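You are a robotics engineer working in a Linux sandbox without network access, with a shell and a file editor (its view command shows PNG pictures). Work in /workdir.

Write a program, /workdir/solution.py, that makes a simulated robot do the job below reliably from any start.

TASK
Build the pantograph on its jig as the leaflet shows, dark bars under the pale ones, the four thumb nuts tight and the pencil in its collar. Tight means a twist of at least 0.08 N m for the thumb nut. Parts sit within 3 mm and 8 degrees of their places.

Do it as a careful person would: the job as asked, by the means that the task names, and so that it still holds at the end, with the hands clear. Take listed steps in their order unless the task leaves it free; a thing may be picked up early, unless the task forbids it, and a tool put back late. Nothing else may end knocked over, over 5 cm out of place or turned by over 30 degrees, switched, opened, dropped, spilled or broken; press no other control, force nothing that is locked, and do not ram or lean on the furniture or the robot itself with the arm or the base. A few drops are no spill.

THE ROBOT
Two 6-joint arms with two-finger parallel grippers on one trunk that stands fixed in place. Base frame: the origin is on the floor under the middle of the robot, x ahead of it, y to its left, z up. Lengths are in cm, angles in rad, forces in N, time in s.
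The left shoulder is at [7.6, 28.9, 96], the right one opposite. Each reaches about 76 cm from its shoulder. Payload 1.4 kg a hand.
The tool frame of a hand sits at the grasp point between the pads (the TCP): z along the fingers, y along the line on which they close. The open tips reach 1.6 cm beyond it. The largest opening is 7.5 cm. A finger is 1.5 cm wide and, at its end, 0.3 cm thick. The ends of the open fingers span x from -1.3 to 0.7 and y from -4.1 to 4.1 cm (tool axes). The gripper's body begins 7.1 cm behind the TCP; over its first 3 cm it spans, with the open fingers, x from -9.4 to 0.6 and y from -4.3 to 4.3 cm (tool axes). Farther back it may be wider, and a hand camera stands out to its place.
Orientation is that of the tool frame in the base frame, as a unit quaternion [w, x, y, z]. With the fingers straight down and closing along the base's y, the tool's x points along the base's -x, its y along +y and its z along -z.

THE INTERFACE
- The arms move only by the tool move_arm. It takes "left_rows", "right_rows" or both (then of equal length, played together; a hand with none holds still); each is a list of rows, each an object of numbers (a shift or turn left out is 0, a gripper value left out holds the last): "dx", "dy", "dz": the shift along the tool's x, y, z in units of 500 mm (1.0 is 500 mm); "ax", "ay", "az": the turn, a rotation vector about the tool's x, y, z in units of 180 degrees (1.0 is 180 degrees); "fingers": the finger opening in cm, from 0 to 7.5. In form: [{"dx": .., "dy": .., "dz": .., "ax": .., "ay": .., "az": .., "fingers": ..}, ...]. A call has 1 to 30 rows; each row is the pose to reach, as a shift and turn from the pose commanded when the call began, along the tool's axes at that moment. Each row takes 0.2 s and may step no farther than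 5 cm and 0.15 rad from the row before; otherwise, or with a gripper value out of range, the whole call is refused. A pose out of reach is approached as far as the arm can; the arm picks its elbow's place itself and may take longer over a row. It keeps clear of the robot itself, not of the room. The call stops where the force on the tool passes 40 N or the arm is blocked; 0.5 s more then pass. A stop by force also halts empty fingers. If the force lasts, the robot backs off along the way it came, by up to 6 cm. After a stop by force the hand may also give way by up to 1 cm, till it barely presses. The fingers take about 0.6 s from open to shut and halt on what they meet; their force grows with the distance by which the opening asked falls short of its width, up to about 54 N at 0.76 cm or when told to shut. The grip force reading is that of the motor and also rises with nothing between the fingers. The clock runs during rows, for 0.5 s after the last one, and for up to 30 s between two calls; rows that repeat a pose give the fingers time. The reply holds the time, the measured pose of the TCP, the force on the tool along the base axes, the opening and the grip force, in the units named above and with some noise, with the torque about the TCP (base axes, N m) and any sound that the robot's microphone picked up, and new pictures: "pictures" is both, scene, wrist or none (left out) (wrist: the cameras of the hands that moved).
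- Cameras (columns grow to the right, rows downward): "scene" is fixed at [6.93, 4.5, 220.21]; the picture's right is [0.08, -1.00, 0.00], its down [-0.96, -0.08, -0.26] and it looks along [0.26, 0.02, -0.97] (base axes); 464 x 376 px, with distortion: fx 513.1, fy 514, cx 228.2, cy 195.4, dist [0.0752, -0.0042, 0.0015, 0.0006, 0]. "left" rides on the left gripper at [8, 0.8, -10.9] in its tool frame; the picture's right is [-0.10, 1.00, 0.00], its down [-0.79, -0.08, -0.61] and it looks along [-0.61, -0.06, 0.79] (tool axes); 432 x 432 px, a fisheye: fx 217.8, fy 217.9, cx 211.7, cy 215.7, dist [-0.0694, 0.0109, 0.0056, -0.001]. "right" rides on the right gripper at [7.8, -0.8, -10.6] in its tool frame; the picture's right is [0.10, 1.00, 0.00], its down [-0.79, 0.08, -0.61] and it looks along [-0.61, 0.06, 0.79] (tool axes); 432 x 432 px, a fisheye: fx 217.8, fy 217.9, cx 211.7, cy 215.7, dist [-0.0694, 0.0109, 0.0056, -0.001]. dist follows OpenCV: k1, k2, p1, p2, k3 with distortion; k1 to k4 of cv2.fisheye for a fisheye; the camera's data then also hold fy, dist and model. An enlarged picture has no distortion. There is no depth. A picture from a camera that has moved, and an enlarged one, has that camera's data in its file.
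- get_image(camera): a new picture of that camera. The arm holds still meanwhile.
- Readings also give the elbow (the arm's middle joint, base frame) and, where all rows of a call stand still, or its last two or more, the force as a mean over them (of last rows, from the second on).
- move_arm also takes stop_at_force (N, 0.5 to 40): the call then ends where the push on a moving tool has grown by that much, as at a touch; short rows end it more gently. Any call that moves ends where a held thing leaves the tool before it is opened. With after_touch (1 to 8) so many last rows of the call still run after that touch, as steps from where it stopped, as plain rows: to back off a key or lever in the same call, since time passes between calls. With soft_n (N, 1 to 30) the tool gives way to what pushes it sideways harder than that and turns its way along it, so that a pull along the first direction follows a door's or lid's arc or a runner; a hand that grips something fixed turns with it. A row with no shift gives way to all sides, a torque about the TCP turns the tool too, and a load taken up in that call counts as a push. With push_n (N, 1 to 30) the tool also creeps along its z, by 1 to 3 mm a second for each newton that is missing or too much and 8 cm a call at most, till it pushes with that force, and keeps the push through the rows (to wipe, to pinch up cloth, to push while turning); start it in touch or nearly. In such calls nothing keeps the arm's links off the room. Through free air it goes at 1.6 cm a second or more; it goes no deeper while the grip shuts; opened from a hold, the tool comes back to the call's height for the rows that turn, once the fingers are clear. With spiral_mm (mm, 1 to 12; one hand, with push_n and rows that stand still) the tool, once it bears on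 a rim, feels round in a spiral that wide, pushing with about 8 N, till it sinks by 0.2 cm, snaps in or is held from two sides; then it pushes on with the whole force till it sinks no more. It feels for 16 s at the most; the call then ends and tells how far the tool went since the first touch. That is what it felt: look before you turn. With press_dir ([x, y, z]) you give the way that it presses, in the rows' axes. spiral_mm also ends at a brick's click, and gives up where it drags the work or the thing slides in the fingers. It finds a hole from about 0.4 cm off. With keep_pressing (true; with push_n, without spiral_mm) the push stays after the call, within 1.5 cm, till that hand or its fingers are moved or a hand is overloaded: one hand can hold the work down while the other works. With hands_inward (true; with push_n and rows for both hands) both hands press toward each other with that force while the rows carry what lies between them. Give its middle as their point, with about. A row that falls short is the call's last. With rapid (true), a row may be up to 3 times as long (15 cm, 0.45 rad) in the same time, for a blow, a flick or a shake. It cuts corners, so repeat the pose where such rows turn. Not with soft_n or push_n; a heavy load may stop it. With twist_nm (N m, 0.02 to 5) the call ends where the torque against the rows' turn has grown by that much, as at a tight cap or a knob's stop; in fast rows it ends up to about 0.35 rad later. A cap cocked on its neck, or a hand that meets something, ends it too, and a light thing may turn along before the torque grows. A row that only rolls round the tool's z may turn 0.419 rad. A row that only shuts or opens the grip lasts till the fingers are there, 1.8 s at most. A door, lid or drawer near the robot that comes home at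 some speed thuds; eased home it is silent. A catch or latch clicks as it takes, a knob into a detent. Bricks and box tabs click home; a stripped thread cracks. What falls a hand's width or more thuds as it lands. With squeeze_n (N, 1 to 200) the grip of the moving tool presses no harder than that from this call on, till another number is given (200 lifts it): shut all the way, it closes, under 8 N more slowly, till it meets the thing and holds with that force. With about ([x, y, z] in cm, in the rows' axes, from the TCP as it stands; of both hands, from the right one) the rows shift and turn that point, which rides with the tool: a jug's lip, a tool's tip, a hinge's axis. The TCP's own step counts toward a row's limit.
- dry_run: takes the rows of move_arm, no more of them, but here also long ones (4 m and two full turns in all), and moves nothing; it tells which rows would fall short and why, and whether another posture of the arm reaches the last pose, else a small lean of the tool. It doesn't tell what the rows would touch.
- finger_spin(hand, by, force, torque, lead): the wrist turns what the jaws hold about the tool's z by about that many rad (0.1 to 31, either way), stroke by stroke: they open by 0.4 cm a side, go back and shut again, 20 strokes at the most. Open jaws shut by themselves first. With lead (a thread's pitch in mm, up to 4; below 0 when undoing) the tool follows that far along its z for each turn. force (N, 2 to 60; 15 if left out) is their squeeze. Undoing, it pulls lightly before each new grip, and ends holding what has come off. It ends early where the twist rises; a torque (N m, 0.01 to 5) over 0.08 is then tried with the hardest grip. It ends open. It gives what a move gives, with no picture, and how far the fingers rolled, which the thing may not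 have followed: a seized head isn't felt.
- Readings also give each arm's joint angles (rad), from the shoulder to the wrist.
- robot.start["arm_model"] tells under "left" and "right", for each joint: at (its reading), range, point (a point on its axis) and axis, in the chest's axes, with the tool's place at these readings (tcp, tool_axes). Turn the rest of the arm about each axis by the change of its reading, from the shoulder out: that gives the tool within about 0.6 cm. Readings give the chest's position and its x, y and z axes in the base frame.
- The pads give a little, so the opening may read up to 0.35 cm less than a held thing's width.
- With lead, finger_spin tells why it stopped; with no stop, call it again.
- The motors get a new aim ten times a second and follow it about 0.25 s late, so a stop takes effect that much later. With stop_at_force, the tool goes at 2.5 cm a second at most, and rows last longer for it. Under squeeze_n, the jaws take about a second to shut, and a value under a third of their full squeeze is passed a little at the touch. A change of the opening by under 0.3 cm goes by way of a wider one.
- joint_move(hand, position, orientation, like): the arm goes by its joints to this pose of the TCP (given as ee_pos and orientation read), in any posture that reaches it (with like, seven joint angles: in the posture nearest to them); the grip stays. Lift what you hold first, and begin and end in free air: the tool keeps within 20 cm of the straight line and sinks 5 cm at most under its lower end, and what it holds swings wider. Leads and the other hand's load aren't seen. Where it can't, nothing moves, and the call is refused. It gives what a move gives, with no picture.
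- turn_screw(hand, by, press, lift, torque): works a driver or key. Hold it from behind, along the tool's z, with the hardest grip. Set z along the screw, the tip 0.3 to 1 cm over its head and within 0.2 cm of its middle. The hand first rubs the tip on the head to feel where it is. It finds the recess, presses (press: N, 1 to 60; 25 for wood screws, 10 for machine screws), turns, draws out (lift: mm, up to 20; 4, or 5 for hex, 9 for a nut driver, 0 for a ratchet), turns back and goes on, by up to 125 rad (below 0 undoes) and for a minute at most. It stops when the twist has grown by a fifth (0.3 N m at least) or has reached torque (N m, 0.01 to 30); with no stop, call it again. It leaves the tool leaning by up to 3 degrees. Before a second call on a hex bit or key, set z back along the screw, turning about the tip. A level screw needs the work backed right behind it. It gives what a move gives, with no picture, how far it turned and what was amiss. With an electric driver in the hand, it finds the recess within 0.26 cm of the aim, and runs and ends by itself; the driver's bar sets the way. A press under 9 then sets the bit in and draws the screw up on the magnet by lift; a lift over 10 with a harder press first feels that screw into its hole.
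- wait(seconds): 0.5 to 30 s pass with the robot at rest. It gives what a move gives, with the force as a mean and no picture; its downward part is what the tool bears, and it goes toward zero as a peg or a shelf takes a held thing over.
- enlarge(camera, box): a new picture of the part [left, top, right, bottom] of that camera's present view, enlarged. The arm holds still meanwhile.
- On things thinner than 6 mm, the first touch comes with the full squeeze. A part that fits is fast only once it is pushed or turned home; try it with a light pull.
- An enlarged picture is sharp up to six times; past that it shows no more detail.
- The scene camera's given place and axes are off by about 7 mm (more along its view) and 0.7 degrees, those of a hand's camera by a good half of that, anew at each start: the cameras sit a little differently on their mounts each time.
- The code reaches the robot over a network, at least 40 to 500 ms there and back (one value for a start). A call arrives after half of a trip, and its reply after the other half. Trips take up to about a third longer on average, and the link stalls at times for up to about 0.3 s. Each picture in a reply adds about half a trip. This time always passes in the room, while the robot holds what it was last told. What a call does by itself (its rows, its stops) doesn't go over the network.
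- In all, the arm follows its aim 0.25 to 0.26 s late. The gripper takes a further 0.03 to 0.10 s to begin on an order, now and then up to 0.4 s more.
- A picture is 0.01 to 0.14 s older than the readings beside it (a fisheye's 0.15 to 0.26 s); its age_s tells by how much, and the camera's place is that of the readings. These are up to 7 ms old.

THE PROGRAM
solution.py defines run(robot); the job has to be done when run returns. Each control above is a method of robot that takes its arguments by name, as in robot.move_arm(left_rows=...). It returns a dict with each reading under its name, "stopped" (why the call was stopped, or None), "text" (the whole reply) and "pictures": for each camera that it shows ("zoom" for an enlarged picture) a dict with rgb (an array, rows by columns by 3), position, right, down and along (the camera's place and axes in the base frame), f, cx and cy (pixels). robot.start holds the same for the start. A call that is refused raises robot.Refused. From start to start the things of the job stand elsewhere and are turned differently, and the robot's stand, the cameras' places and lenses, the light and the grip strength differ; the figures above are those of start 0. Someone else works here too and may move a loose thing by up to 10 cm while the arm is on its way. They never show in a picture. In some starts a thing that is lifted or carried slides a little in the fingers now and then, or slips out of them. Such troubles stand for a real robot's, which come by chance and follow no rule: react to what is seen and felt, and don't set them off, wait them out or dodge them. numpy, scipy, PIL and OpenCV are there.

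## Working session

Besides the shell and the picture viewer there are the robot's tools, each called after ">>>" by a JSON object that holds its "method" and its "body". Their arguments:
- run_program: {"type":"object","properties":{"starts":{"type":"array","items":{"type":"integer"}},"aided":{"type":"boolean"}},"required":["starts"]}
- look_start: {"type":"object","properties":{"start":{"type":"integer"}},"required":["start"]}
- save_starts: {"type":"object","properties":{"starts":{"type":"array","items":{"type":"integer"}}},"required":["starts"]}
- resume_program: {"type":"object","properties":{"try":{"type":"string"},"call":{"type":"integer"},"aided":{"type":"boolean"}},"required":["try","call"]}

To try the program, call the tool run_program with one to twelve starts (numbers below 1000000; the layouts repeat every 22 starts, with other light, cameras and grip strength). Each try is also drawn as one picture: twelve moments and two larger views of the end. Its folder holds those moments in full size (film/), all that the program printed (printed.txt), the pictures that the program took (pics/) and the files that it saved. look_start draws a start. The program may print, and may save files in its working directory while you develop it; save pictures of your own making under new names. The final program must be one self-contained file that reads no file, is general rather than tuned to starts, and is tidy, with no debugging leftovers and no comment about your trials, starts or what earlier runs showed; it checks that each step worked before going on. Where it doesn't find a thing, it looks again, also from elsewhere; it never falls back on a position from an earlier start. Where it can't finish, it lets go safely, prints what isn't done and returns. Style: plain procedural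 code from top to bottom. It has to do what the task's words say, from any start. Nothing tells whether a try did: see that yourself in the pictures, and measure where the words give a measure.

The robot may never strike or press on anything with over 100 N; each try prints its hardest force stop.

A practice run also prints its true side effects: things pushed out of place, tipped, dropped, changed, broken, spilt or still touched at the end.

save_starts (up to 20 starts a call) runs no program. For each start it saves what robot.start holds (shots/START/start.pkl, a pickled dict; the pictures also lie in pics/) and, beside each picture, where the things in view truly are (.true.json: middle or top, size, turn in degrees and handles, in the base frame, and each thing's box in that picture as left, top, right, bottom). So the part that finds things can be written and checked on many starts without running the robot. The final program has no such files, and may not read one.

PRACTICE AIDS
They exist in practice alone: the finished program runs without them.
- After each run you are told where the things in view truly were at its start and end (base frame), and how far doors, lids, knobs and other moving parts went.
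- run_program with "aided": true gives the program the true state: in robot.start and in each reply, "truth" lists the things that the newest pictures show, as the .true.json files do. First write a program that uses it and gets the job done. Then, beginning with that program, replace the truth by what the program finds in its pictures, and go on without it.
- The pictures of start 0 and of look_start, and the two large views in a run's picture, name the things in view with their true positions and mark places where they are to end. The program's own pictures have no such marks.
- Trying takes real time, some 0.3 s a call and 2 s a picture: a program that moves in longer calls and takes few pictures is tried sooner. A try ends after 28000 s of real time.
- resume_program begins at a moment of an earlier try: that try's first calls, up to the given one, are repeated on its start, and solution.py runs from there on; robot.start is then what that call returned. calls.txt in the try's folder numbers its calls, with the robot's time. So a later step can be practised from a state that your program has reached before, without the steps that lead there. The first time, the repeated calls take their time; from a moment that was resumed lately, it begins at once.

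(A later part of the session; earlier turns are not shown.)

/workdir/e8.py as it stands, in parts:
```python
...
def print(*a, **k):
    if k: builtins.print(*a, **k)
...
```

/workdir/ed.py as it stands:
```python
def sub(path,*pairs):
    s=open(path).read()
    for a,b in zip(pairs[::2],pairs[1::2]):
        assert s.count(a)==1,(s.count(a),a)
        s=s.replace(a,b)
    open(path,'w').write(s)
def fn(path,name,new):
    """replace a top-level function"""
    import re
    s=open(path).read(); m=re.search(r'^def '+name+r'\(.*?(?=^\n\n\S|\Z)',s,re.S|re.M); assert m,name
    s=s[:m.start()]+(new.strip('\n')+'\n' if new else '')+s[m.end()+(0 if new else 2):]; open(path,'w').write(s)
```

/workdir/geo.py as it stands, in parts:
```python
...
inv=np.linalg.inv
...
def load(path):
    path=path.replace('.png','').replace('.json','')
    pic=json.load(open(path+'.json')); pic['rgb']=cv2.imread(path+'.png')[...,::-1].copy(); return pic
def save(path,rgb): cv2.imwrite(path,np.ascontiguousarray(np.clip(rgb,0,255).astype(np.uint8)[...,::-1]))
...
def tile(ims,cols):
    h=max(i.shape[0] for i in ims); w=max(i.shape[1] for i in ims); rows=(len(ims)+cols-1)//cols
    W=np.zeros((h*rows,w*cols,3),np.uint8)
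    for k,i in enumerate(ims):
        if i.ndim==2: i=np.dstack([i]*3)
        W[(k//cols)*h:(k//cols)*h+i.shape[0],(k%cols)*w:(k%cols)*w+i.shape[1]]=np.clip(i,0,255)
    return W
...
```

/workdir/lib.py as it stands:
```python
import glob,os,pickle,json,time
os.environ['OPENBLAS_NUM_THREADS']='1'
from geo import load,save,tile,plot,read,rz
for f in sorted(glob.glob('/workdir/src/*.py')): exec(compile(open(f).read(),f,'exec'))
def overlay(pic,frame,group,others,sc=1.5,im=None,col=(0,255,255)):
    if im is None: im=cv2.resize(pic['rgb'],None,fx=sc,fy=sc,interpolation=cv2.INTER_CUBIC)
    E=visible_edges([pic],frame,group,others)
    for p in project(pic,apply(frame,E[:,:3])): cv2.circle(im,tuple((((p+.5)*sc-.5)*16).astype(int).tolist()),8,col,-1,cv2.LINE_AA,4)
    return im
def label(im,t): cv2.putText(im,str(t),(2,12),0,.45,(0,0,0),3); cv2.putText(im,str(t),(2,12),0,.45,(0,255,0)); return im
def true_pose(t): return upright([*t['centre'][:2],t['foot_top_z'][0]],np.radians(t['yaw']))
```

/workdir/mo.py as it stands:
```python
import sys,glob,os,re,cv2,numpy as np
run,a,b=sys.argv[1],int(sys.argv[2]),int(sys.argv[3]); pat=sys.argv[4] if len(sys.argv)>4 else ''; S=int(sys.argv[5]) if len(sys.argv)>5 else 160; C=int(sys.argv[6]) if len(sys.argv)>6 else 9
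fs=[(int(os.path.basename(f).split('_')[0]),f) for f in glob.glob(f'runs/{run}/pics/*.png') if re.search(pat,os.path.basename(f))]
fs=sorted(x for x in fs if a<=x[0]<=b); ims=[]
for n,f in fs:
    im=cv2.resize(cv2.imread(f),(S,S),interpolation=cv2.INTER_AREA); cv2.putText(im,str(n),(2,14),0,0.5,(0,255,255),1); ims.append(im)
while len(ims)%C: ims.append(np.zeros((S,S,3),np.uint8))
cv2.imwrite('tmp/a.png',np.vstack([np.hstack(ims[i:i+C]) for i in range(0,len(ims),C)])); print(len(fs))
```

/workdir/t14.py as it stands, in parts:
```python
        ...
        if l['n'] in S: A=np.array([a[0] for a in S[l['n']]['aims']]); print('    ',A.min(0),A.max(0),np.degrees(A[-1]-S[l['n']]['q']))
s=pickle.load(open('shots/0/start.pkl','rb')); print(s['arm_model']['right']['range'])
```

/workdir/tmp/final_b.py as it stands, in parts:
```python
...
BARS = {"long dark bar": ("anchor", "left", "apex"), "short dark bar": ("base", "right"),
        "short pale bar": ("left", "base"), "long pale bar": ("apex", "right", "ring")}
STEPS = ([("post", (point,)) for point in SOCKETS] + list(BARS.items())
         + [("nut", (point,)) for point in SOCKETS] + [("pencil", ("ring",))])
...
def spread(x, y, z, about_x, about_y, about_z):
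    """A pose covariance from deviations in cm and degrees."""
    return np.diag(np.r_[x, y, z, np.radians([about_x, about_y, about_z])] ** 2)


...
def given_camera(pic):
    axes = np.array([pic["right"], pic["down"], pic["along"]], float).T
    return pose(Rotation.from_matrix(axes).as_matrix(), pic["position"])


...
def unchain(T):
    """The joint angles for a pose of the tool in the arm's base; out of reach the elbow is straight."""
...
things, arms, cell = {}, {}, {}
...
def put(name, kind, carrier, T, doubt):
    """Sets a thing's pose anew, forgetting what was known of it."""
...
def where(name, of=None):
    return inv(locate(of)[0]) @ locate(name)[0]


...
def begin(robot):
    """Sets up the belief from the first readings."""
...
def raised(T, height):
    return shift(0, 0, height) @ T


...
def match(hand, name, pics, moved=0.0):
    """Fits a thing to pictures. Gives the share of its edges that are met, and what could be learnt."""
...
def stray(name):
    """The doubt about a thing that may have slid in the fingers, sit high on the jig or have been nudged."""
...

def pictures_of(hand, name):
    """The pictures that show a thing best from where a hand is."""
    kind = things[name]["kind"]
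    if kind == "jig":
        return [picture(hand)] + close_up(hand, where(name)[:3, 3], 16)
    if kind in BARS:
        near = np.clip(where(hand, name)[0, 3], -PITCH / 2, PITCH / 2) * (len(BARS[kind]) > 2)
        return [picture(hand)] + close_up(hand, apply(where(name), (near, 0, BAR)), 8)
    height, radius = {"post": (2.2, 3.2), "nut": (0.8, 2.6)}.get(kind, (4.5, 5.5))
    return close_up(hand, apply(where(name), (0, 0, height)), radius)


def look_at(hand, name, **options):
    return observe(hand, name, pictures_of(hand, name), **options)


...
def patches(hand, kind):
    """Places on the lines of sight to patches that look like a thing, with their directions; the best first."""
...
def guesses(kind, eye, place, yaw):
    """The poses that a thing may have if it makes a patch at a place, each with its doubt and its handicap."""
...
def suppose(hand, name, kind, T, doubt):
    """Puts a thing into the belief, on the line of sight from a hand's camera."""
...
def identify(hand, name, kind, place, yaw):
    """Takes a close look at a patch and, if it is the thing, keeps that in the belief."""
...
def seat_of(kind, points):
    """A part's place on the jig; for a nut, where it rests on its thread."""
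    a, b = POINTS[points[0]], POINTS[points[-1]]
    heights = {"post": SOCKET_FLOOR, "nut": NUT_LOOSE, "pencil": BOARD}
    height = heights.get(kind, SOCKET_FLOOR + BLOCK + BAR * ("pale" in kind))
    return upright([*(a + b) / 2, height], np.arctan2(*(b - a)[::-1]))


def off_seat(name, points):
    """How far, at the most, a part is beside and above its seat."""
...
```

```bash
cd /workdir; for s in 249 255 263; do echo $s; awk '$4=="joint_move"{printf "%s:%s ",$1,$2}' runs/028_start$s/calls.txt; echo; done; grep -h -B4 'TROUBLE a pose is out' runs/02[2-7]*/say.txt | cut -c1-170 | head -60; ls tmp/*.png | head -40
```

```text
249
1:0.8 3:5.2 468:724.4 581:948.3 604:991.5 618:1013.1 633:1035.5 745:1270.4 758:1289.3 883:1548.0 
255
1:1.3 3:5.7 366:514.8 507:773.9 520:797.6 628:1013.4 751:1264.4 873:1505.8 
263
1:0.9 3:5.0 566:1107.4 678:1380.8 690:1402.9 819:1695.0 955:1994.3 
[748 1124s] confirm post 3 [ 0.04 -0.01] ([33.2, -3.0], [75.2, 79.7], 0.0, 0)
[749 1124s]   obs r long dark bar   met [0.68 0.68 0.68] d [ 0.01  0.   -0.02] [0.1 0.  0. ] chi 0.7 at [40.64  4.84 77.6 ]
[749 1124s] confirm long dark bar [ 0.08 -0.  ] ([41.2, 4.8], [77.6, 78.2], -44.0, 0)
[750 1130s] NOTE ['left hand out of reach, approached as far as the arm can: row 16 (row 16: the arm would meet the other arm; short by 0.8 cm and 0.035 rad)']
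[750 1130s] TROUBLE a pose is out of reach
--
[703 1314s]   obs l jig   met [0.55 0.55 0.55] d [-0.08 -0.    0.01] [-0.1  0.1 -0. ] chi 1.1 at [45.51 -3.14 74.  ]
[704 1314s]   obs l nut 2   met [0.81 0.82 0.82] d [-0.05  0.07 -0.08] [-0.  -0.3  0. ] chi 1.0 at [27.11 14.74 75.1 ]
[704 1314s] PLAN ('nut', ('left',)) ('nut 0', 'right', 2) 1.5 tilt 16.0 [0.075 0.278 2.04 ] None
[705 1347s] NOTE ['left hand out of reach, approached as far as the arm can: row 6 (row 6: joint 4 at its end (1 is at the shoulder); short by 2.8 cm and 0.0 rad)']
[705 1347s] TROUBLE a pose is out of reach
[707 1349s] NOTE ['left hand out of reach, approached as far as the arm can: row 2 (row 2: joint 4 at its end (1 is at the shoulder); short by 3.1 cm and 0.0 rad)']
[707 1349s] TROUBLE a pose is out of reach
[709 1352s] NOTE ['left hand out of reach, approached as far as the arm can: row 2 (row 2: joint 4 at its end (1 is at the shoulder); short by 3.0 cm and 0.0 rad)']
[709 1352s] TROUBLE a pose is out of reach
--
[724 1404s] NOTE ['left hand out of reach, approached as far as the arm can: row 1 (row 1: joint 4 at its end (1 is at the shoulder); short by 0.9 cm and 0.0 rad)']
[725 1406s] INJECT nut 0 4 20 [ 44.971 -28.681  85.614]
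[725 1406s] TROUBLE inj
[729 1413s] NOTE ['left hand out of reach, approached as far as the arm can: row 2 (row 2: joint 4 at its end (1 is at the shoulder); short by 2.1 cm and 0.0 rad)']
[729 1413s] TROUBLE a pose is out of reach
[731 1415s] NOTE ['left hand out of reach, approached as far as the arm can: row 1 (row 1: joint 4 at its end (1 is at the shoulder); short by 0.6 cm and 0.0 rad)']
[731 1415s] TROUBLE a pose is out of reach
--
[277 582s]   obs r jig   met [0.64 0.64 0.64] d [0.01 0.05 0.  ] [ 0.1 -0.  -0.1] chi 0.8 at [ 50.47 -19.27  74.  ]
[278 582s]   obs r post 0   met [0.74 0.74 0.75] d [0.01 0.04 0.07] [-0.  -0.1 -0.1] chi 0.8 at [33.71  1.02 74.78]
[278 582s] PLAN ('post', ('right',)) ('post 0', 'left', 14) 5.7 tilt 32.0 [-1.065  0.     2.564] [37.     0.    74.     0.     0.     0.785]
[280 598s] NOTE ['left hand out of reach, approached as far as the arm can: row 22 (row 22: joint 4 at its end (1 is at the shoulder); short by 2.5 cm and 0.122 rad)']
[280 598s] TROUBLE a pose is out of reach
--
[287 609s]   obs r post 1   met [0.63 0.66 0.66] d [-0.03  0.05  0.07] [ 0.2  0.3 -0. ] chi 1.4 at [ 49.61 -27.05  75.19]
[287 609s] confirm post 1 [0.03 0.  ] ([49.1, -26.9], [75.2, 79.7], -93.0, 0)
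[287 609s] PLAN ('post', ('right',)) ('post 0', 'left', 14) 7.2 tilt 32.0 [-1.065  0.     2.564] [37.     0.    74.     0.     0.     0.785]
[289 624s] NOTE ['left hand out of reach, approached as far as the arm can: row 21 (row 21: joint 4 at its end (1 is at the shoulder); short by 0.9 cm and 0.035 rad)']
[289 624s] TROUBLE a pose is out of reach
--
[296 635s]   obs r post 1   met [0.63 0.66 0.67] d [-0.03 -0.   -0.02] [0.2 0.2 0. ] chi 1.2 at [ 49.61 -27.05  75.19]
[296 635s] confirm post 1 [0.04 0.  ] ([49.1, -26.9], [75.2, 79.7], -93.0, 0)
[296 635s] PLAN ('post', ('right',)) ('post 0', 'left', 14) 8.7 tilt 32.0 [-1.065  0.     2.564] [37.     0.    74.     0.     0.     0.785]
[298 650s] NOTE ['left hand out of reach, approached as far as the arm can: row 21 (row 21: joint 4 at its end (1 is at the shoulder); short by 1.0 cm and 0.035 rad)']
[298 650s] TROUBLE a pose is out of reach
--
[305 661s]   obs r post 1   met [0.63 0.64 0.64] d [-0.01 -0.01 -0.03] [0.2 0.3 0.1] chi 0.9 at [ 49.6  -27.05  75.19]
[305 661s] confirm post 1 [0.04 0.  ] ([49.1, -26.9], [75.2, 79.7], -93.0, 0)
[305 661s] PLAN ('post', ('right',)) ('post 0', 'left', 14) 10.2 tilt 32.0 [-1.065  0.     2.564] [37.     0.    74.     0.     0.     0.785]
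[307 675s] NOTE ['left hand out of reach, approached as far as the arm can: row 21 (row 21: joint 4 at its end (1 is at the shoulder); short by 1.0 cm and 0.035 rad)']
[307 675s] TROUBLE a pose is out of reach
--
[1039 1893s]   obs r jig   met [0.43 0.43 0.42] d [-0.09 -0.12  0.09] [ 0.1 -0.1  0.1] chi 1.6 at [45.06 -1.83 73.99]
[1040 1893s]   obs r pencil   met [0.76 0.8  0.81] d [0.1  0.13 0.12] [-0.1  0.2 -0.1] chi 1.5 at [25.75 15.71 74.37]
[1040 1893s] PLAN ('pencil', ('ring',)) ('pencil', 'left', 17) 8.5 tilt 32.0 [-1.439  0.     6.823] None
[1043 1906s] NOTE ['left hand out of reach, approached as far as the arm can: row 10 (row 10: joint 4 at its end (1 is at the shoulder); short by 0.9 cm and 0.035 rad)']
[1043 1906s] TROUBLE a pose is out of reach
--
[328 692s]   obs l jig   met [0.75 0.75 0.75] d [-0.11  0.04 -0.01] [0.1 0.1 0.2] chi 1.3 at [44.99 -4.05 74.  ]
[329 692s]   obs l post 3   met [0.52 0.53 0.56] d [-0.01 -0.09  0.29] [ 0.3 -0.4  1.8] chi 1.9 at [25.98 11.91 74.  ]
[329 692s] PLAN ('post', ('base',)) ('post 3', 'right', 0) 0.5 tilt 0.0 [-0.1   0.    2.85] None
[330 695s] NOTE ['left hand out of reach, approached as far as the arm can: row 4 (row 4: joint 4 at its end (1 is at the shoulder); short by 1.7 cm and 0.0 rad)']
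[330 695s] TROUBLE a pose is out of reach
[332 698s] NOTE ['left hand out of reach, approached as far as the arm can: row 2 (row 2: joint 4 at its end (1 is at the shoulder); short by 2.2 cm and 0.0 rad)']
tmp/a.png
tmp/all0.png
tmp/all1.png
tmp/b.png
```

```bash
cd /workdir; f(){ awk -v a=$2 -v b=$3 '$1>=a && $1<=b' runs/028_start$1/calls.txt | awk '{printf "%s:%s:%s ",$1,$2,substr($4,1,3)}'; echo; echo; }; f 249 440 490; f 255 350 385; python3 mo.py 028_start249 440 500 '' 150 12; cp tmp/a.png tmp/b.png; python3 mo.py 028_start255 350 395 '' 150 12; python3 -c "
import cv2,numpy as np
cv2.imwrite('tmp/a.png',np.vstack([cv2.imread('tmp/b.png'),cv2.imread('tmp/a.png')]))"
```

```text
440:654.3:mov 441:656.5:mov 442:658.5:mov 443:660.8:mov 444:666.2:mov 445:669.2:mov 446:670.5:mov 447:672.9:mov 448:674.9:mov 449:675.2:get 450:675.6:enl 451:678.0:mov 452:683.9:mov 453:686.9:mov 454:688.0:mov 455:690.5:mov 456:692.5:mov 457:695.0:mov 458:699.6:mov 459:702.6:mov 460:703.9:mov 461:706.4:mov 462:708.4:mov 463:710.9:mov 464:717.6:mov 465:720.0:mov 466:721.2:mov 467:723.6:mov 468:724.4:joi 469:724.8:get 470:732.1:mov 471:735.9:mov 472:736.2:get 473:736.6:enl 474:739.3:mov 475:739.7:get 476:740.0:enl 477:741.9:mov 478:744.5:mov 479:745.8:mov 480:748.2:mov 481:748.5:get 482:748.9:enl 483:757.7:mov 484:758.0:get 485:758.4:enl 486:758.6:enl 487:760.9:mov 488:761.2:enl 489:763.6:mov 490:764.0:enl 

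350:493.6:enl 351:495.0:mov 352:497.4:mov 353:497.8:get 354:498.1:enl 355:504.4:mov 356:504.8:get 357:505.0:enl 358:505.4:enl 359:505.6:enl 360:508.2:mov 361:508.5:get 362:508.7:enl 363:510.1:mov 364:511.2:mov 365:514.0:mov 366:514.8:joi 367:519.6:mov 368:519.9:get 369:520.0:enl 370:520.5:enl 371:527.1:mov 372:527.5:get 373:527.8:enl 374:528.2:enl 375:528.3:enl 376:531.1:mov 377:531.6:get 378:531.7:enl 379:534.0:mov 380:534.4:get 381:534.5:enl 382:536.4:mov 383:538.0:mov 384:539.6:mov 385:540.8:mov 

10
22
```

View /workdir/tmp/a.png

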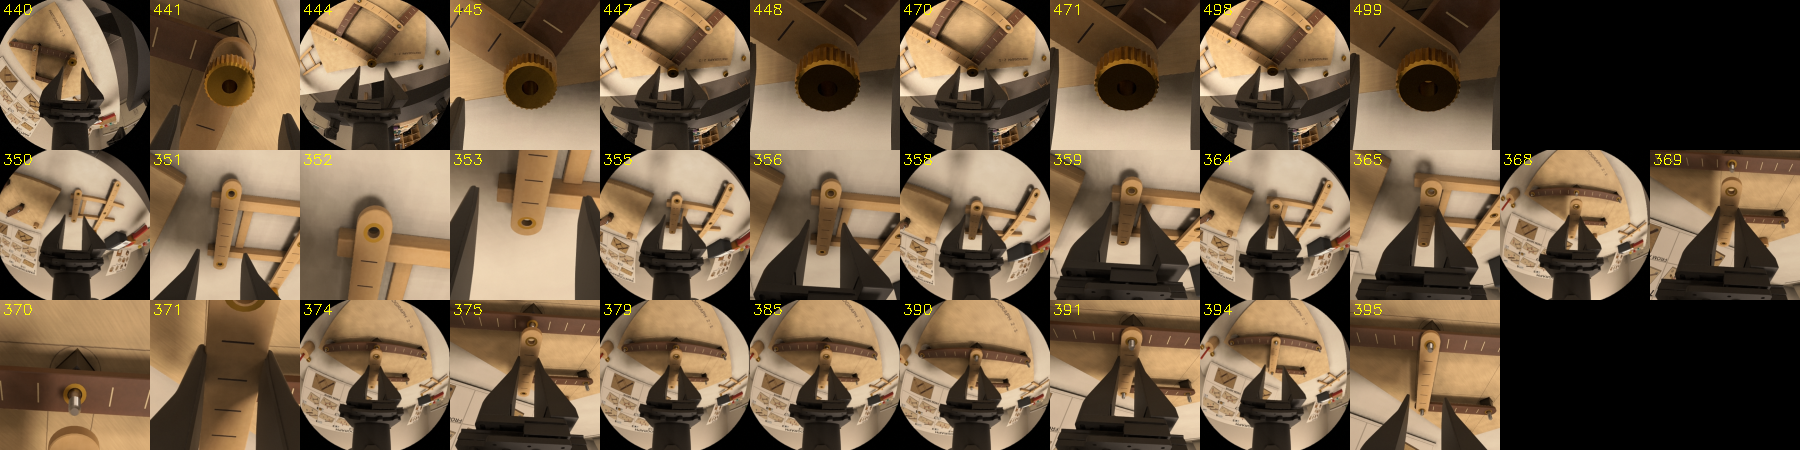

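```bash
cd /workdir; cat src/30_fit.py | sed -n 40,133p; cat t58.py | head -50; ls runs/028_start254/pics | sort -n | grep png | tail -9; cat runs/028_start254/pics/1183_right.json; sed -n '/def load/,/^def /p' geo.py
```

```text
        rows.append(np.c_[points, edges[:, 3:6] @ T[:3, :3].T, edges[:, 12:], facing][keep])
    rows = np.vstack(rows)
    hidden, behind = cast(apply(frame, rows[:, :3]), [(form, frame @ T) for form, T in group] + others)
    left = np.where(rows[:, 15:16] > 0, rows[:, 6:9], behind)
    right = np.where(rows[:, 16:17] > 0, rows[:, 9:12], behind)
    contrast = (right - left) @ HUES
    ground = rows[:, 15] - rows[:, 16]
    return np.c_[rows[:, :6], contrast, rows[:, 12:15], ground][~hidden & (norm(contrast, axis=1) > 0.15)]


def smooth_colours(pic):
    if "smooth" not in pic:
        pic["smooth"] = cv2.GaussianBlur(pic["rgb"].astype(np.float32), (0, 0), 0.6)
    return pic["smooth"]


def edge_matches(pic, frame, edges, root):
    """Looks across each edge for the three best steps in colour. root spans the doubt about the frame."""
    edges = edges[in_picture(pic, project(pic, apply(frame, edges[:, :3])))]
    if not len(edges):
        return np.zeros((0, 14))
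    points, contrast, (length, width, slack, ground) = edges[:, :3], edges[:, 6:9], edges[:, 9:].T
    pixels = project(pic, apply(frame, points))
    run = (project(pic, apply(frame, points + 1e-3 * edges[:, 3:6])) - pixels) / 1e-3
    along = unit(run)
    across = along[:, ::-1] * [-1, 1]
    lever = np.stack([((project(pic, apply(frame, points + 1e-3 * axis)) - pixels) * across).sum(1) / 1e-3
                      for axis in np.eye(3)], 1)
    jacobian = np.c_[lever, np.cross(points, lever)]
    scale = norm(lever, axis=1)
    reach = np.clip(2.5 * np.percentile(norm(jacobian @ root, axis=1), 80), 3, 70)
    step = np.maximum(0.5 if reach < 25 else 1.0, width * scale / 4)
    count = int(reach / step.min()) + 5
    offsets = np.arange(-count, count + 1) * step[:, None]
    line = pixels[:, None] + offsets[..., None] * across[:, None]
    span = np.clip(length * norm(run, axis=1) / 3, 0.5, 2)[:, None, None] * along[:, None]
    profile = np.mean([sample(smooth_colours(pic), line + k * span) for k in (-1, 0, 1)], 0)
    hues, light = np.log(np.maximum(profile, 0) + 10) @ HUES, profile.sum(2)
    is_line = (width > 0)[:, None]
    change = np.where(is_line[..., None], (hues[:, 8:] + hues[:, :-8]) / 2 - hues[:, 4:-4], hues[:, 8:] - hues[:, :-8])
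    sharp = np.where(is_line, (light[:, 7:-1] + light[:, 1:-7] - 2 * light[:, 4:-4]) * np.sign(contrast[:, :1]),
                     norm(profile[:, 6:-2] - profile[:, 2:-6], axis=2))
    shadow = np.clip((contrast[:, :1] - change[..., 0]) * ground[:, None], 0, 0.6) * ground[:, None]
    wanted = contrast[:, None] - shadow[..., None] * [1, -0.3, 0]
    agree = np.where((width == CREASE)[:, None], norm(change, axis=2), np.maximum((change * unit(wanted)).sum(2), 0))
    lopsided = np.where(is_line, 0.5 * norm(hues[:, 8:] - hues[:, :-8], axis=2), 0)
    expected = np.maximum(norm(wanted, axis=2), np.minimum(norm(contrast, axis=1), 0.4)[:, None])
    expected *= np.where(is_line, np.clip(width * scale / 2.5, 0.1, 1)[:, None], 1)
    score = np.minimum(agree / (0.6 * expected), 1) ** 2
    score *= np.minimum(1.15 * agree / (np.hypot(norm(change, axis=2), 2 * lopsided) + 1e-6), 1) ** 2
    before, at, after = sharp[:, :-2], sharp[:, 1:-1], sharp[:, 2:]
    score = score[:, 1:-1] * ((at >= before) & (at > after))
    exact = offsets[:, 5:-5] + step[:, None] * np.clip(0.5 * (after - before) / (2 * at - before - after + 1e-6), -1, 1)
    best = np.argsort(-score * np.exp(-0.5 * (exact / (reach + 1)) ** 2), axis=1)[:, :3]
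    weight = np.minimum(length * norm(run, axis=1), 5) / 5 * np.minimum(norm(contrast, axis=1) / 0.4, 1)
    weight *= np.where(width > 0, np.minimum(width * scale / 0.35, 1), 1)
    return np.c_[jacobian, np.take_along_axis(exact, best, 1), np.take_along_axis(score, best, 1), weight,
                 np.hypot(0.35, slack * scale)]


def settle(matches, root, start, tries, search):
    """The most likely change (in units of root) from the expected pose, its doubt and the share of edges met."""
    J = matches[:, :6] @ root
    offsets, scores = matches[:, 6:9] + (J @ start)[:, None], matches[:, 9:12]
    weight, noise = matches[:, 12], matches[:, 13]
    x = start + search * np.random.default_rng(0).normal(size=(tries, 6)) * (np.arange(tries) > 0)[:, None]
    for width in np.r_[0.5 * search * 0.7 ** np.arange(12 if search else 0), 0, 0, 0]:
        sigma = np.hypot(noise, width * norm(J, axis=1))
        likely = scores * np.exp(-0.5 * ((offsets - (x @ J.T)[..., None]) / (1.6 * sigma[:, None])) ** 2)
        share = likely / (likely.sum(2, keepdims=True) + 0.15) * (0.3 * weight / sigma ** 2)[:, None]
        information = np.eye(6) + (J.T * share.sum(2)[:, None]) @ J
        x = np.linalg.solve(information, ((share * offsets).sum(2) @ J)[..., None])[..., 0]
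    met = likely.max(2) @ weight
    k = np.argmax(met - 0.5 * (x * x).sum(1))
    return x[k], inv(information[k]), met[k] / weight.sum()


def fit(pics, frame, group, others, doubt):
    """Fits the pose, in the camera's frame, of a rigid group of shapes to pictures from one place.

    group holds shapes with their poses in the frame, others those of further bodies in the camera's;
    doubt is the covariance of the frame along its own axes. Gives pose, doubt and share of edges met.
    """
    root = np.linalg.cholesky(doubt + 1e-12 * np.eye(6))
    x, left, met = np.zeros(6), np.eye(6), 0.0
    for search, tries in ((1.0, 24), (0.25, 2), (0.0, 1), (0.0, 1)):
        now = frame @ twist(root @ x)
        edges = visible_edges(pics, now, group, others)
        window = root * search if search else 1.5 * root @ np.linalg.cholesky(left)
        matches = np.vstack([edge_matches(pic, now, edges, window) for pic in pics])
        if matches[:, 12].sum() < 2:
            return frame, doubt, 0.0
        x, left, met = settle(matches, root, x, tries, search)
    return frame @ twist(root @ x), root @ left @ root.T, met
# nut identification over logged snaps, and the accuracy of chain() against the readings
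from rp import *
import lib,sys
from multiprocessing import Pool
def crop(im,c): return cv2.getRectSubPix(im,(260,260),tuple(map(float,c)))
def go(run):
    L,P=load_log(run); out=[]; err=0
    class R: start=L[0]['start']
    begin(R)
    for l in L[::7]:
        if l['k']=='call':
            for h in HANDS:
                if h+'_ee_pos' in l['r']: err=max(err,norm((arms[h]['base']@chain(read_joints(l['r'],h,arms[h]['base']))[0])[:3,3]-l['r'][h+'_ee_pos']))
    calls={l['n']:l for l in L if l['k']=='call'}
    for s in snaps(L):
        restore(L,P,s); hand=s['hand']; cam=where(hand+' camera'); n=s['n']+1; base=dict(things)
        while n in calls and calls[n]['name']=='enlarge':
            o=[l for l in L if l['k']=='obs' and l['n']==n and l['name'].startswith('nut')]
            tr=[t for t in calls[n]['r'].get('truth',[]) if 'nut' in t['name']]
            if o and tr and o[0]['name'] not in base:
                place=apply(o[0]['camera']@o[0]['found'],(0,0,.9)); t=min(tr,key=lambda t:norm(np.array(t['centre'])-place))
                if norm(np.array(t['centre'])-place)<3.5 and o[0]['met']>.4:
                    pic=dec(P[f'{n}_zoom']); res=[]; FR={}
                    for T,d,h in guesses('nut',cam[:3,3],place+[.15,.1,0],0.3):
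                        suppose(hand,'n','nut',T,d); m,l=match(hand,'n',[pic]); F=where('n')@twist(l[2]); res.append((round(float(m-h+.2*bore_met(pic,inv(cam)@F)),2),int(np.degrees(np.arccos(np.clip(F[2,2],-1,1)))))); FR[res[-1]]=inv(cam)@F; del things['n']
                    res.sort(reverse=True); other=next(r for r in res if abs(r[1]-res[0][1])>15)
                    out.append((run,n,t['tilt'],res[0],other,[label(crop(overlay(pic,FR[r],[(SHAPES['nut'],pose())],[],2),2*project(pic,apply(FR[r],(0,0,.8)))),(n,t['tilt'],r)) for r in (res[0],other)]))
            n+=1
    return out,err
if __name__=='__main__':
    A=Pool(2).map(go,sys.argv[1:],1); O=sum((a[0] for a in A),[]); print(len(O),'chain err',max(a[1] for a in A))
    ims=[]
    for o in O:
        if o[2]>5 or o[3][1]>5 or o[3][0]-o[4][0]<0.05: print(o[:5])
        if o[3][0]-o[4][0]<0.12 or abs(o[2]-o[3][1])>20: ims+=o[5]
    print('upright margins',np.percentile([o[3][0]-o[4][0] for o in O if o[2]<5 and o[3][1]<5],[0,10,50]), 'scores',np.percentile([o[3][0] for o in O if o[2]<5],[0,10,50]))
    if ims: save('tmp/a.png',tile(ims[:24],6))
1175_right.png
1176_zoom.png
1177_zoom.png
1178_zoom.png
1179_zoom.png
1180_zoom.png
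1181_zoom.png
1183_right.png
1184_zoom.png
{"position": [39.59, -14.16, 102.95], "right": [-0.5098, 0.8595, -0.0386], "down": [0.4984, 0.3316, 0.801], "along": [0.7012, 0.3891, -0.5974], "f": 217.8, "cx": 211.7, "cy": 215.7, "fy": 217.9, "dist": [-0.0694, 0.0109, 0.0056, -0.001], "model": "fisheye", "age_s": 0.239}def load(path):
    path=path.replace('.png','').replace('.json','')
    pic=json.load(open(path+'.json')); pic['rgb']=cv2.imread(path+'.png')[...,::-1].copy(); return pic
def save(path,rgb): cv2.imwrite(path,np.ascontiguousarray(np.clip(rgb,0,255).astype(np.uint8)[...,::-1]))
```

```bash
cd /workdir; cat > t63.py <<'EOF'
# the last overlook of tidy runs: do the bars pass the check?
from lib import *
import sys,re
from multiprocessing import Pool
def go(run):
    fs=sorted((int(os.path.basename(f).split('_')[0]),f) for f in glob.glob(f'runs/{run}/pics/*.png'))
    k=max(i for i,(n,f) in enumerate(fs) if 'zoom' not in f and sum('zoom' in g for _,g in fs[i+1:i+5])==4)
    hand=fs[k][1].split('_')[-1][:-4]; pics=[load(f) for _,f in fs[k:k+2]]
    class R: start=pickle.load(open('shots/0/start.pkl','rb'))
    begin(R); C=given_camera(pics[0]); T=C@inv(things[hand+' camera']['pose'])
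    arms[hand]['joints']=unchain(inv(arms[hand]['base'])@T); arms[hand]['opening']=7.5
    cell['pictures'][hand,None]=pics[0]
    G=identify.__globals__; G['pictures_of']=lambda h,n:pics
    if not any(identify(hand,'jig','jig',p,y) for p,y in patches(hand,'jig')): return run+' no jig',pics[1]['rgb']
    out=run
    for i,step in enumerate(STEPS):
        name=step[0] if step[0] in BARS else f'{step[0]} {i}'
        put(name,step[0],'jig',raised(seat_of(*step),-.6*(step[0]=='nut')),spread(0.06, 0.06, 0.03, 0.5, 0.2, 0.3)*.3); cell['mounted'][step]=name
    look_at(hand,'jig')
    for step in STEPS[4:8]:
        name=step[0]; m=[match(hand,name,pics,stray(name)*s*s)[0] for s in (0,1,4)]
        met,l=match(hand,name,pics,spread(.1,.6,.05,.5,.5,6)); seen=look_at(hand,name)
        out+=f' | {np.round(m,2)} {int(seen)} {off_seat(name,step[1])[0]:.2f} w {met:.2f} {np.degrees(l[2][5]):.0f}'
    return out,pics[1]['rgb']
if __name__=='__main__':
    runs=[os.path.basename(r) for p in sys.argv[1:] for r in sorted(glob.glob(f'runs/{p}*'))]
    A=Pool(2).map(go,runs,1)
    for a in A: print(a[0])
    save('tmp/a.png',tile([label(cv2.resize(a[1],(400,400)),r) for a,r in zip(A,runs)],4))
EOF
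python3 t63.py 025; cp tmp/a.png tmp/b.png; python3 t63.py 028
```

```text
025_start222 no jig
025_start224 no jig
025_start225 no jig
025_start226 no jig
025_start228 no jig
025_start231 no jig
025_start235 no jig
025_start236 no jig
025_start237 no jig
025_start238 no jig
025_start239 no jig
025_start240 no jig
028_start242 no jig
028_start243 no jig
028_start245 no jig
028_start249 no jig
028_start251 no jig
028_start252 no jig
028_start254 no jig
028_start255 no jig
028_start256 no jig
028_start258 no jig
028_start260 no jig
028_start263 no jig
```

View /workdir/tmp/a.png

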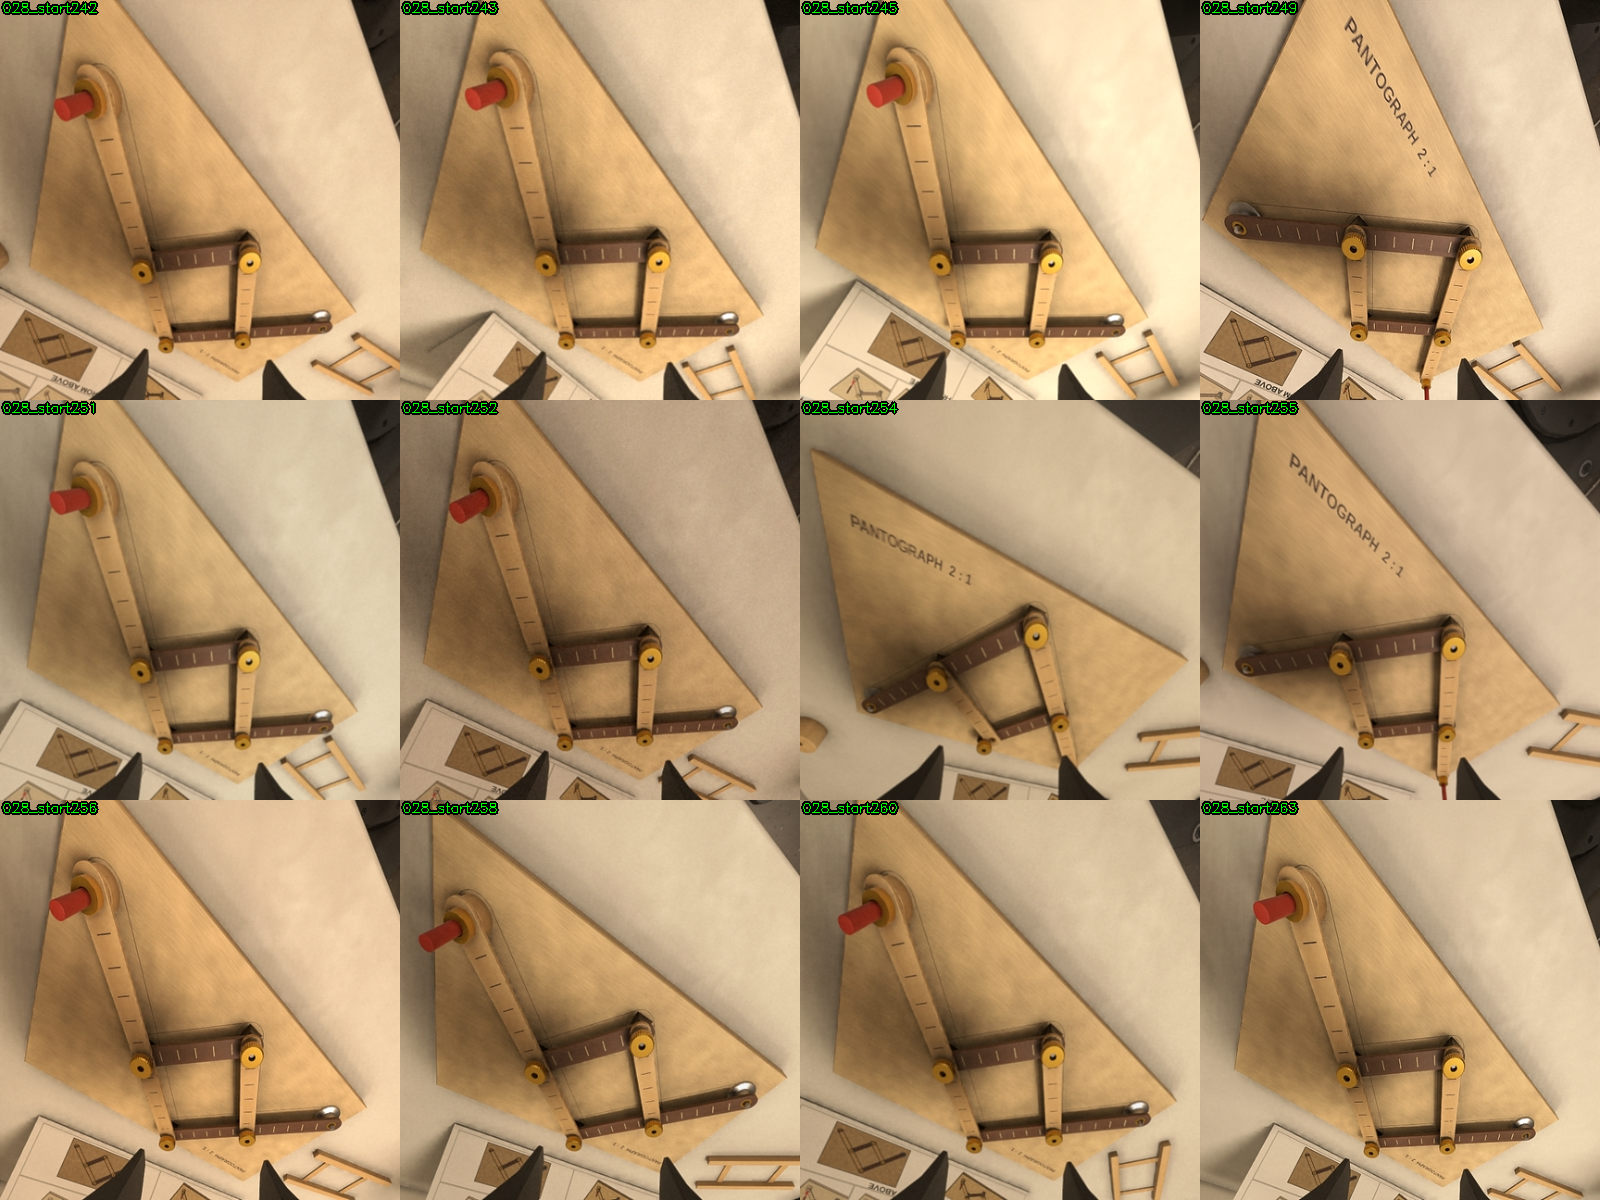

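View /workdir/tmp/b.png

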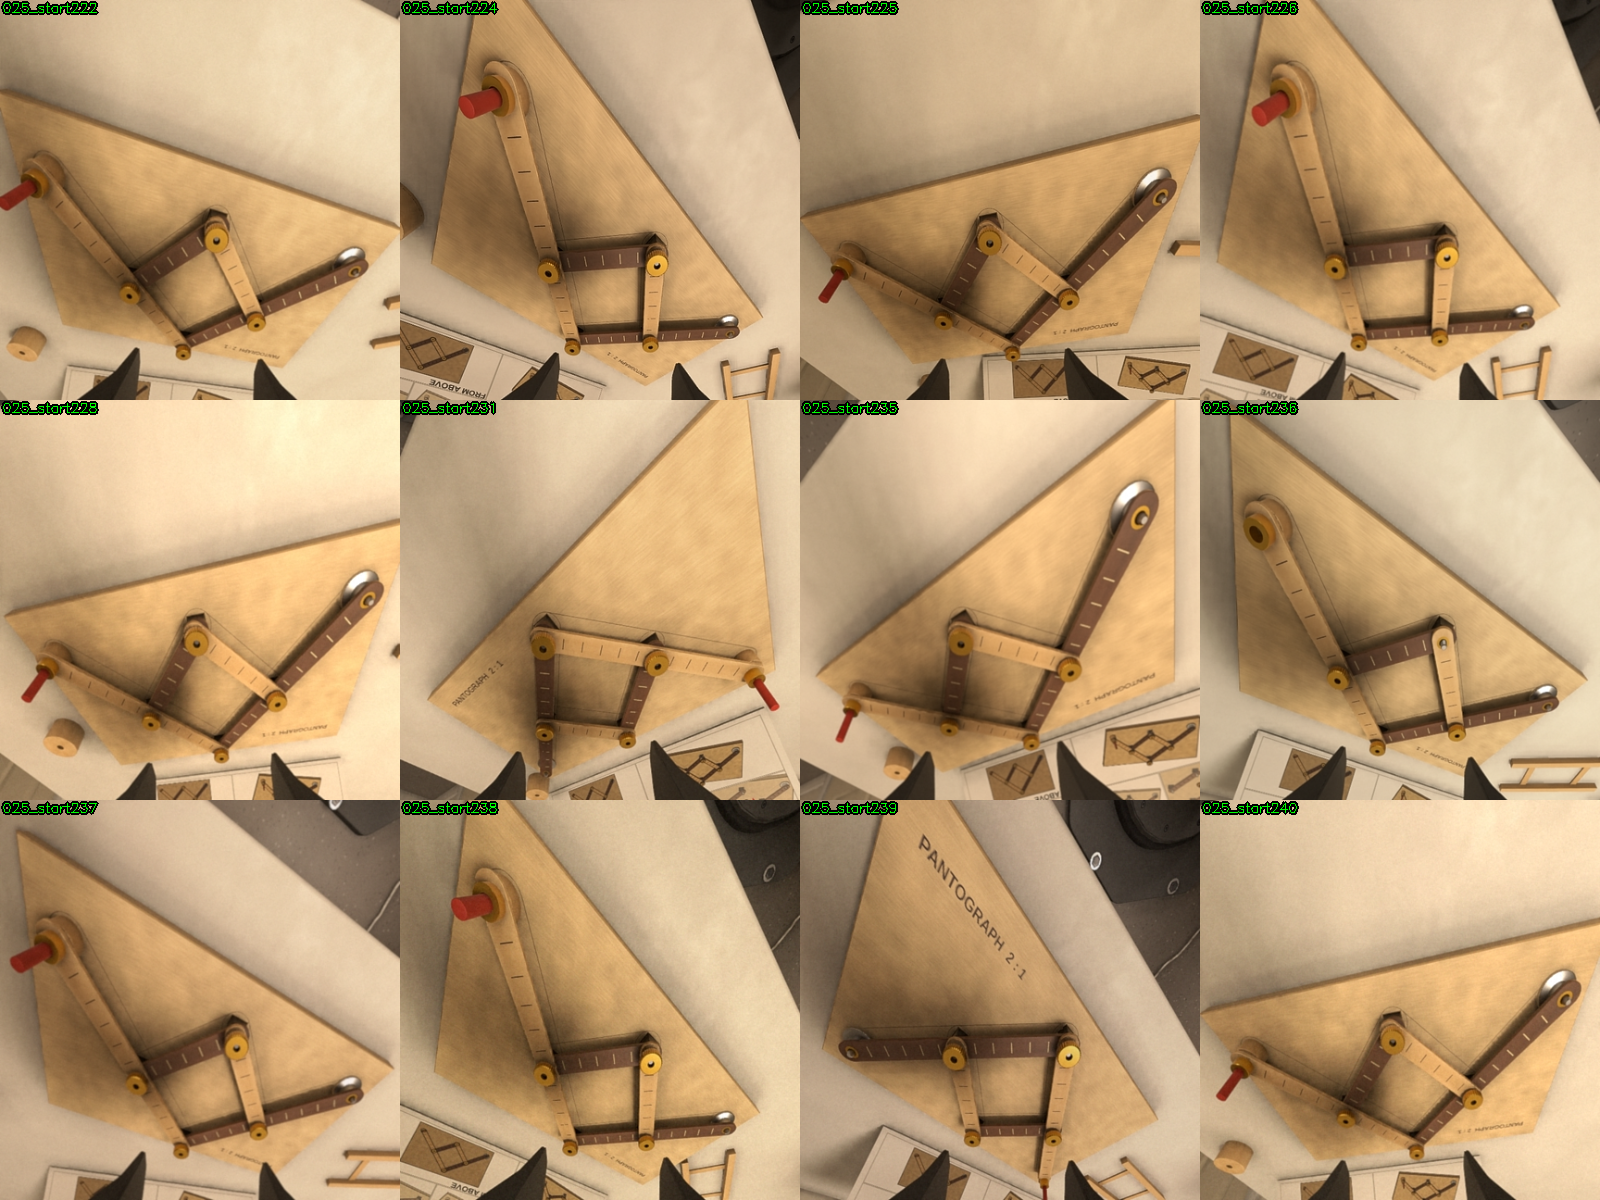

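```bash
cd /workdir; cat > t64.py <<'EOF'
from t63 import *
for r in ('028_start242','028_start254'):
    go(r); hand=[k[0] for k in cell['pictures']][0]
    print(hand,where(hand+' camera')[:3,3],cell['pictures'][hand,None]['position']); P=patches(hand,'jig'); print(P)
    for p,y in P:
        for T,d,h in guesses('jig',where(hand+' camera')[:3,3],p,y):
            suppose(hand,'jig','jig',T,d); print(match(hand,'jig',identify.__globals__['pictures_of'](hand,'jig'))[0])
EOF
python3 t64.py
```

```text
right [ 31.5 -13.  102.8] [31.5, -13.0, 102.8]
[(array([44.25, -2.75, 76.  ]), np.float64(1.5184364492350666))]
0.30928706271977374
0.38968976843084363
right [ 33.86 -23.86 102.83] [33.86, -23.86, 102.83]
[(array([ 48.75, -20.75,  76.  ]), np.float64(1.5184364492350666))]
0.4591712065263898
0.3457249609837826
```

```bash
cd /workdir; PYTHONPATH=. python3 - <<'EOF'
from ed import *
sub('t63.py',"    if not any(identify(hand,'jig','jig',p,y) for p,y in patches(hand,'jig')): return run+' no jig',pics[1]['rgb']\n","    P=patches(hand,'jig')\n",
"    look_at(hand,'jig')\n","    if not any(identify(hand,'jig','jig',p,y) for p,y in P): return run+' no jig',pics[1]['rgb']\n    look_at(hand,'jig')\n")
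EOF
python3 t63.py 025 028
```

```text
025_start222 | [0.65 0.66 0.66] 1 0.06 w 0.66 -0 | [0.38 0.38 0.41] 1 0.02 w 0.37 -2 | [0.54 0.56 0.58] 1 0.01 w 0.54 -0 | [0.47 0.5  0.56] 1 0.07 w 0.48 -1
025_start224 | [0.65 0.65 0.65] 1 0.04 w 0.65 -0 | [0.54 0.55 0.55] 1 0.01 w 0.54 -0 | [0.62 0.62 0.65] 1 0.02 w 0.62 -0 | [0.52 0.55 0.59] 1 0.13 w 0.53 -1
025_start225 | [0.66 0.67 0.67] 1 0.05 w 0.67 -0 | [0.34 0.34 0.35] 0 0.00 w 0.34 0 | [0.52 0.57 0.66] 1 0.01 w 0.53 -0 | [0.52 0.54 0.54] 1 0.08 w 0.53 -1
025_start226 | [0.64 0.64 0.64] 1 0.03 w 0.64 -0 | [0.56 0.57 0.57] 1 0.02 w 0.56 -0 | [0.62 0.63 0.63] 1 0.03 w 0.62 -0 | [0.53 0.54 0.57] 1 0.04 w 0.53 -0
025_start228 no jig
025_start231 | [0.44 0.45 0.45] 1 0.09 w 0.45 0 | [0.45 0.45 0.46] 1 0.06 w 0.45 0 | [0.51 0.51 0.54] 1 0.02 w 0.51 -0 | [0.56 0.63 0.66] 1 0.09 w 0.61 -1
025_start235 | [0.64 0.64 0.65] 1 0.09 w 0.64 -0 | [0.33 0.34 0.34] 0 0.00 w 0.34 0 | [0.44 0.6  0.72] 1 0.19 w 0.55 -0 | [0.47 0.51 0.56] 1 0.06 w 0.48 -0
025_start236 | [0.66 0.66 0.66] 1 0.05 w 0.66 -0 | [0.56 0.57 0.58] 1 0.02 w 0.56 -0 | [0.72 0.73 0.72] 1 0.01 w 0.72 -0 | [0.5  0.51 0.52] 1 0.05 w 0.51 -0
025_start237 | [0.64 0.65 0.65] 1 0.04 w 0.65 -0 | [0.47 0.47 0.47] 1 0.01 w 0.46 -0 | [0.51 0.51 0.49] 1 0.03 w 0.51 0 | [0.44 0.48 0.53] 1 0.03 w 0.45 -0
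025_start238 | [0.65 0.65 0.65] 1 0.07 w 0.65 -0 | [0.52 0.53 0.53] 1 0.00 w 0.52 0 | [0.64 0.64 0.64] 1 0.01 w 0.65 -0 | [0.5  0.52 0.58] 1 0.11 w 0.51 -0
025_start239 | [0.58 0.59 0.59] 1 0.07 w 0.58 0 | [0.58 0.59 0.58] 1 0.03 w 0.59 1 | [0.4  0.4  0.43] 1 0.01 w 0.40 -0 | [0.6  0.64 0.64] 1 0.08 w 0.61 -0
025_start240 | [0.66 0.66 0.66] 1 0.05 w 0.66 0 | [0.32 0.32 0.33] 0 0.00 w 0.32 0 | [0.51 0.56 0.65] 1 0.01 w 0.51 -0 | [0.51 0.53 0.53] 1 0.06 w 0.52 0
028_start242 | [0.64 0.64 0.64] 1 0.04 w 0.64 -0 | [0.52 0.54 0.54] 1 0.02 w 0.53 0 | [0.6  0.62 0.63] 1 0.01 w 0.61 -0 | [0.5  0.52 0.58] 1 0.06 w 0.50 -0
028_start243 | [0.63 0.63 0.63] 1 0.05 w 0.63 -0 | [0.57 0.57 0.57] 1 0.04 w 0.57 -0 | [0.58 0.59 0.64] 1 0.01 w 0.58 -0 | [0.52 0.54 0.57] 1 0.06 w 0.53 -0
028_start245 no jig
028_start249 | [0.61 0.61 0.61] 1 0.07 w 0.61 0 | [0.59 0.58 0.59] 1 0.02 w 0.59 -0 | [0.41 0.43 0.43] 1 0.03 w 0.42 0 | [0.57 0.62 0.68] 1 0.08 w 0.60 -1
028_start251 | [0.63 0.63 0.64] 1 0.06 w 0.63 -0 | [0.52 0.54 0.54] 1 0.01 w 0.53 -0 | [0.6  0.61 0.64] 1 0.01 w 0.60 -0 | [0.49 0.54 0.55] 1 0.03 w 0.50 -0
028_start252 | [0.65 0.66 0.66] 1 0.06 w 0.66 -0 | [0.54 0.55 0.55] 1 0.02 w 0.54 -0 | [0.63 0.64 0.65] 1 0.02 w 0.63 -0 | [0.5  0.52 0.58] 1 0.04 w 0.51 0
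028_start254 | [0.45 0.46 0.46] 1 0.02 w 0.45 0 | [0.53 0.53 0.53] 1 0.04 w 0.53 -0 | [0.17 0.24 0.45] 0 0.00 w 0.39 7 | [0.32 0.4  0.41] 0 0.00 w 0.32 0
028_start255 | [0.53 0.54 0.53] 1 0.03 w 0.53 0 | [0.6  0.6  0.61] 1 0.02 w 0.60 1 | [0.41 0.43 0.46] 1 0.02 w 0.41 -0 | [0.62 0.64 0.64] 1 0.07 w 0.63 -0
028_start256 | [0.67 0.67 0.67] 1 0.00 w 0.67 0 | [0.56 0.57 0.57] 1 0.04 w 0.57 -0 | [0.67 0.67 0.67] 1 0.03 w 0.68 0 | [0.52 0.53 0.57] 1 0.04 w 0.52 -0
028_start258 | [0.65 0.65 0.65] 1 0.05 w 0.65 -0 | [0.55 0.55 0.56] 1 0.00 w 0.55 -0 | [0.57 0.56 0.56] 1 0.02 w 0.56 -0 | [0.49 0.51 0.52] 1 0.08 w 0.50 -0
028_start260 | [0.65 0.65 0.65] 1 0.06 w 0.65 -0 | [0.55 0.56 0.56] 1 0.02 w 0.55 -0 | [0.64 0.64 0.64] 1 0.02 w 0.65 0 | [0.49 0.51 0.57] 1 0.05 w 0.50 -0
028_start263 | [0.68 0.68 0.68] 1 0.02 w 0.68 0 | [0.53 0.54 0.54] 1 0.02 w 0.54 1 | [0.63 0.65 0.67] 1 0.02 w 0.63 -0 | [0.52 0.53 0.58] 1 0.01 w 0.53 0
```

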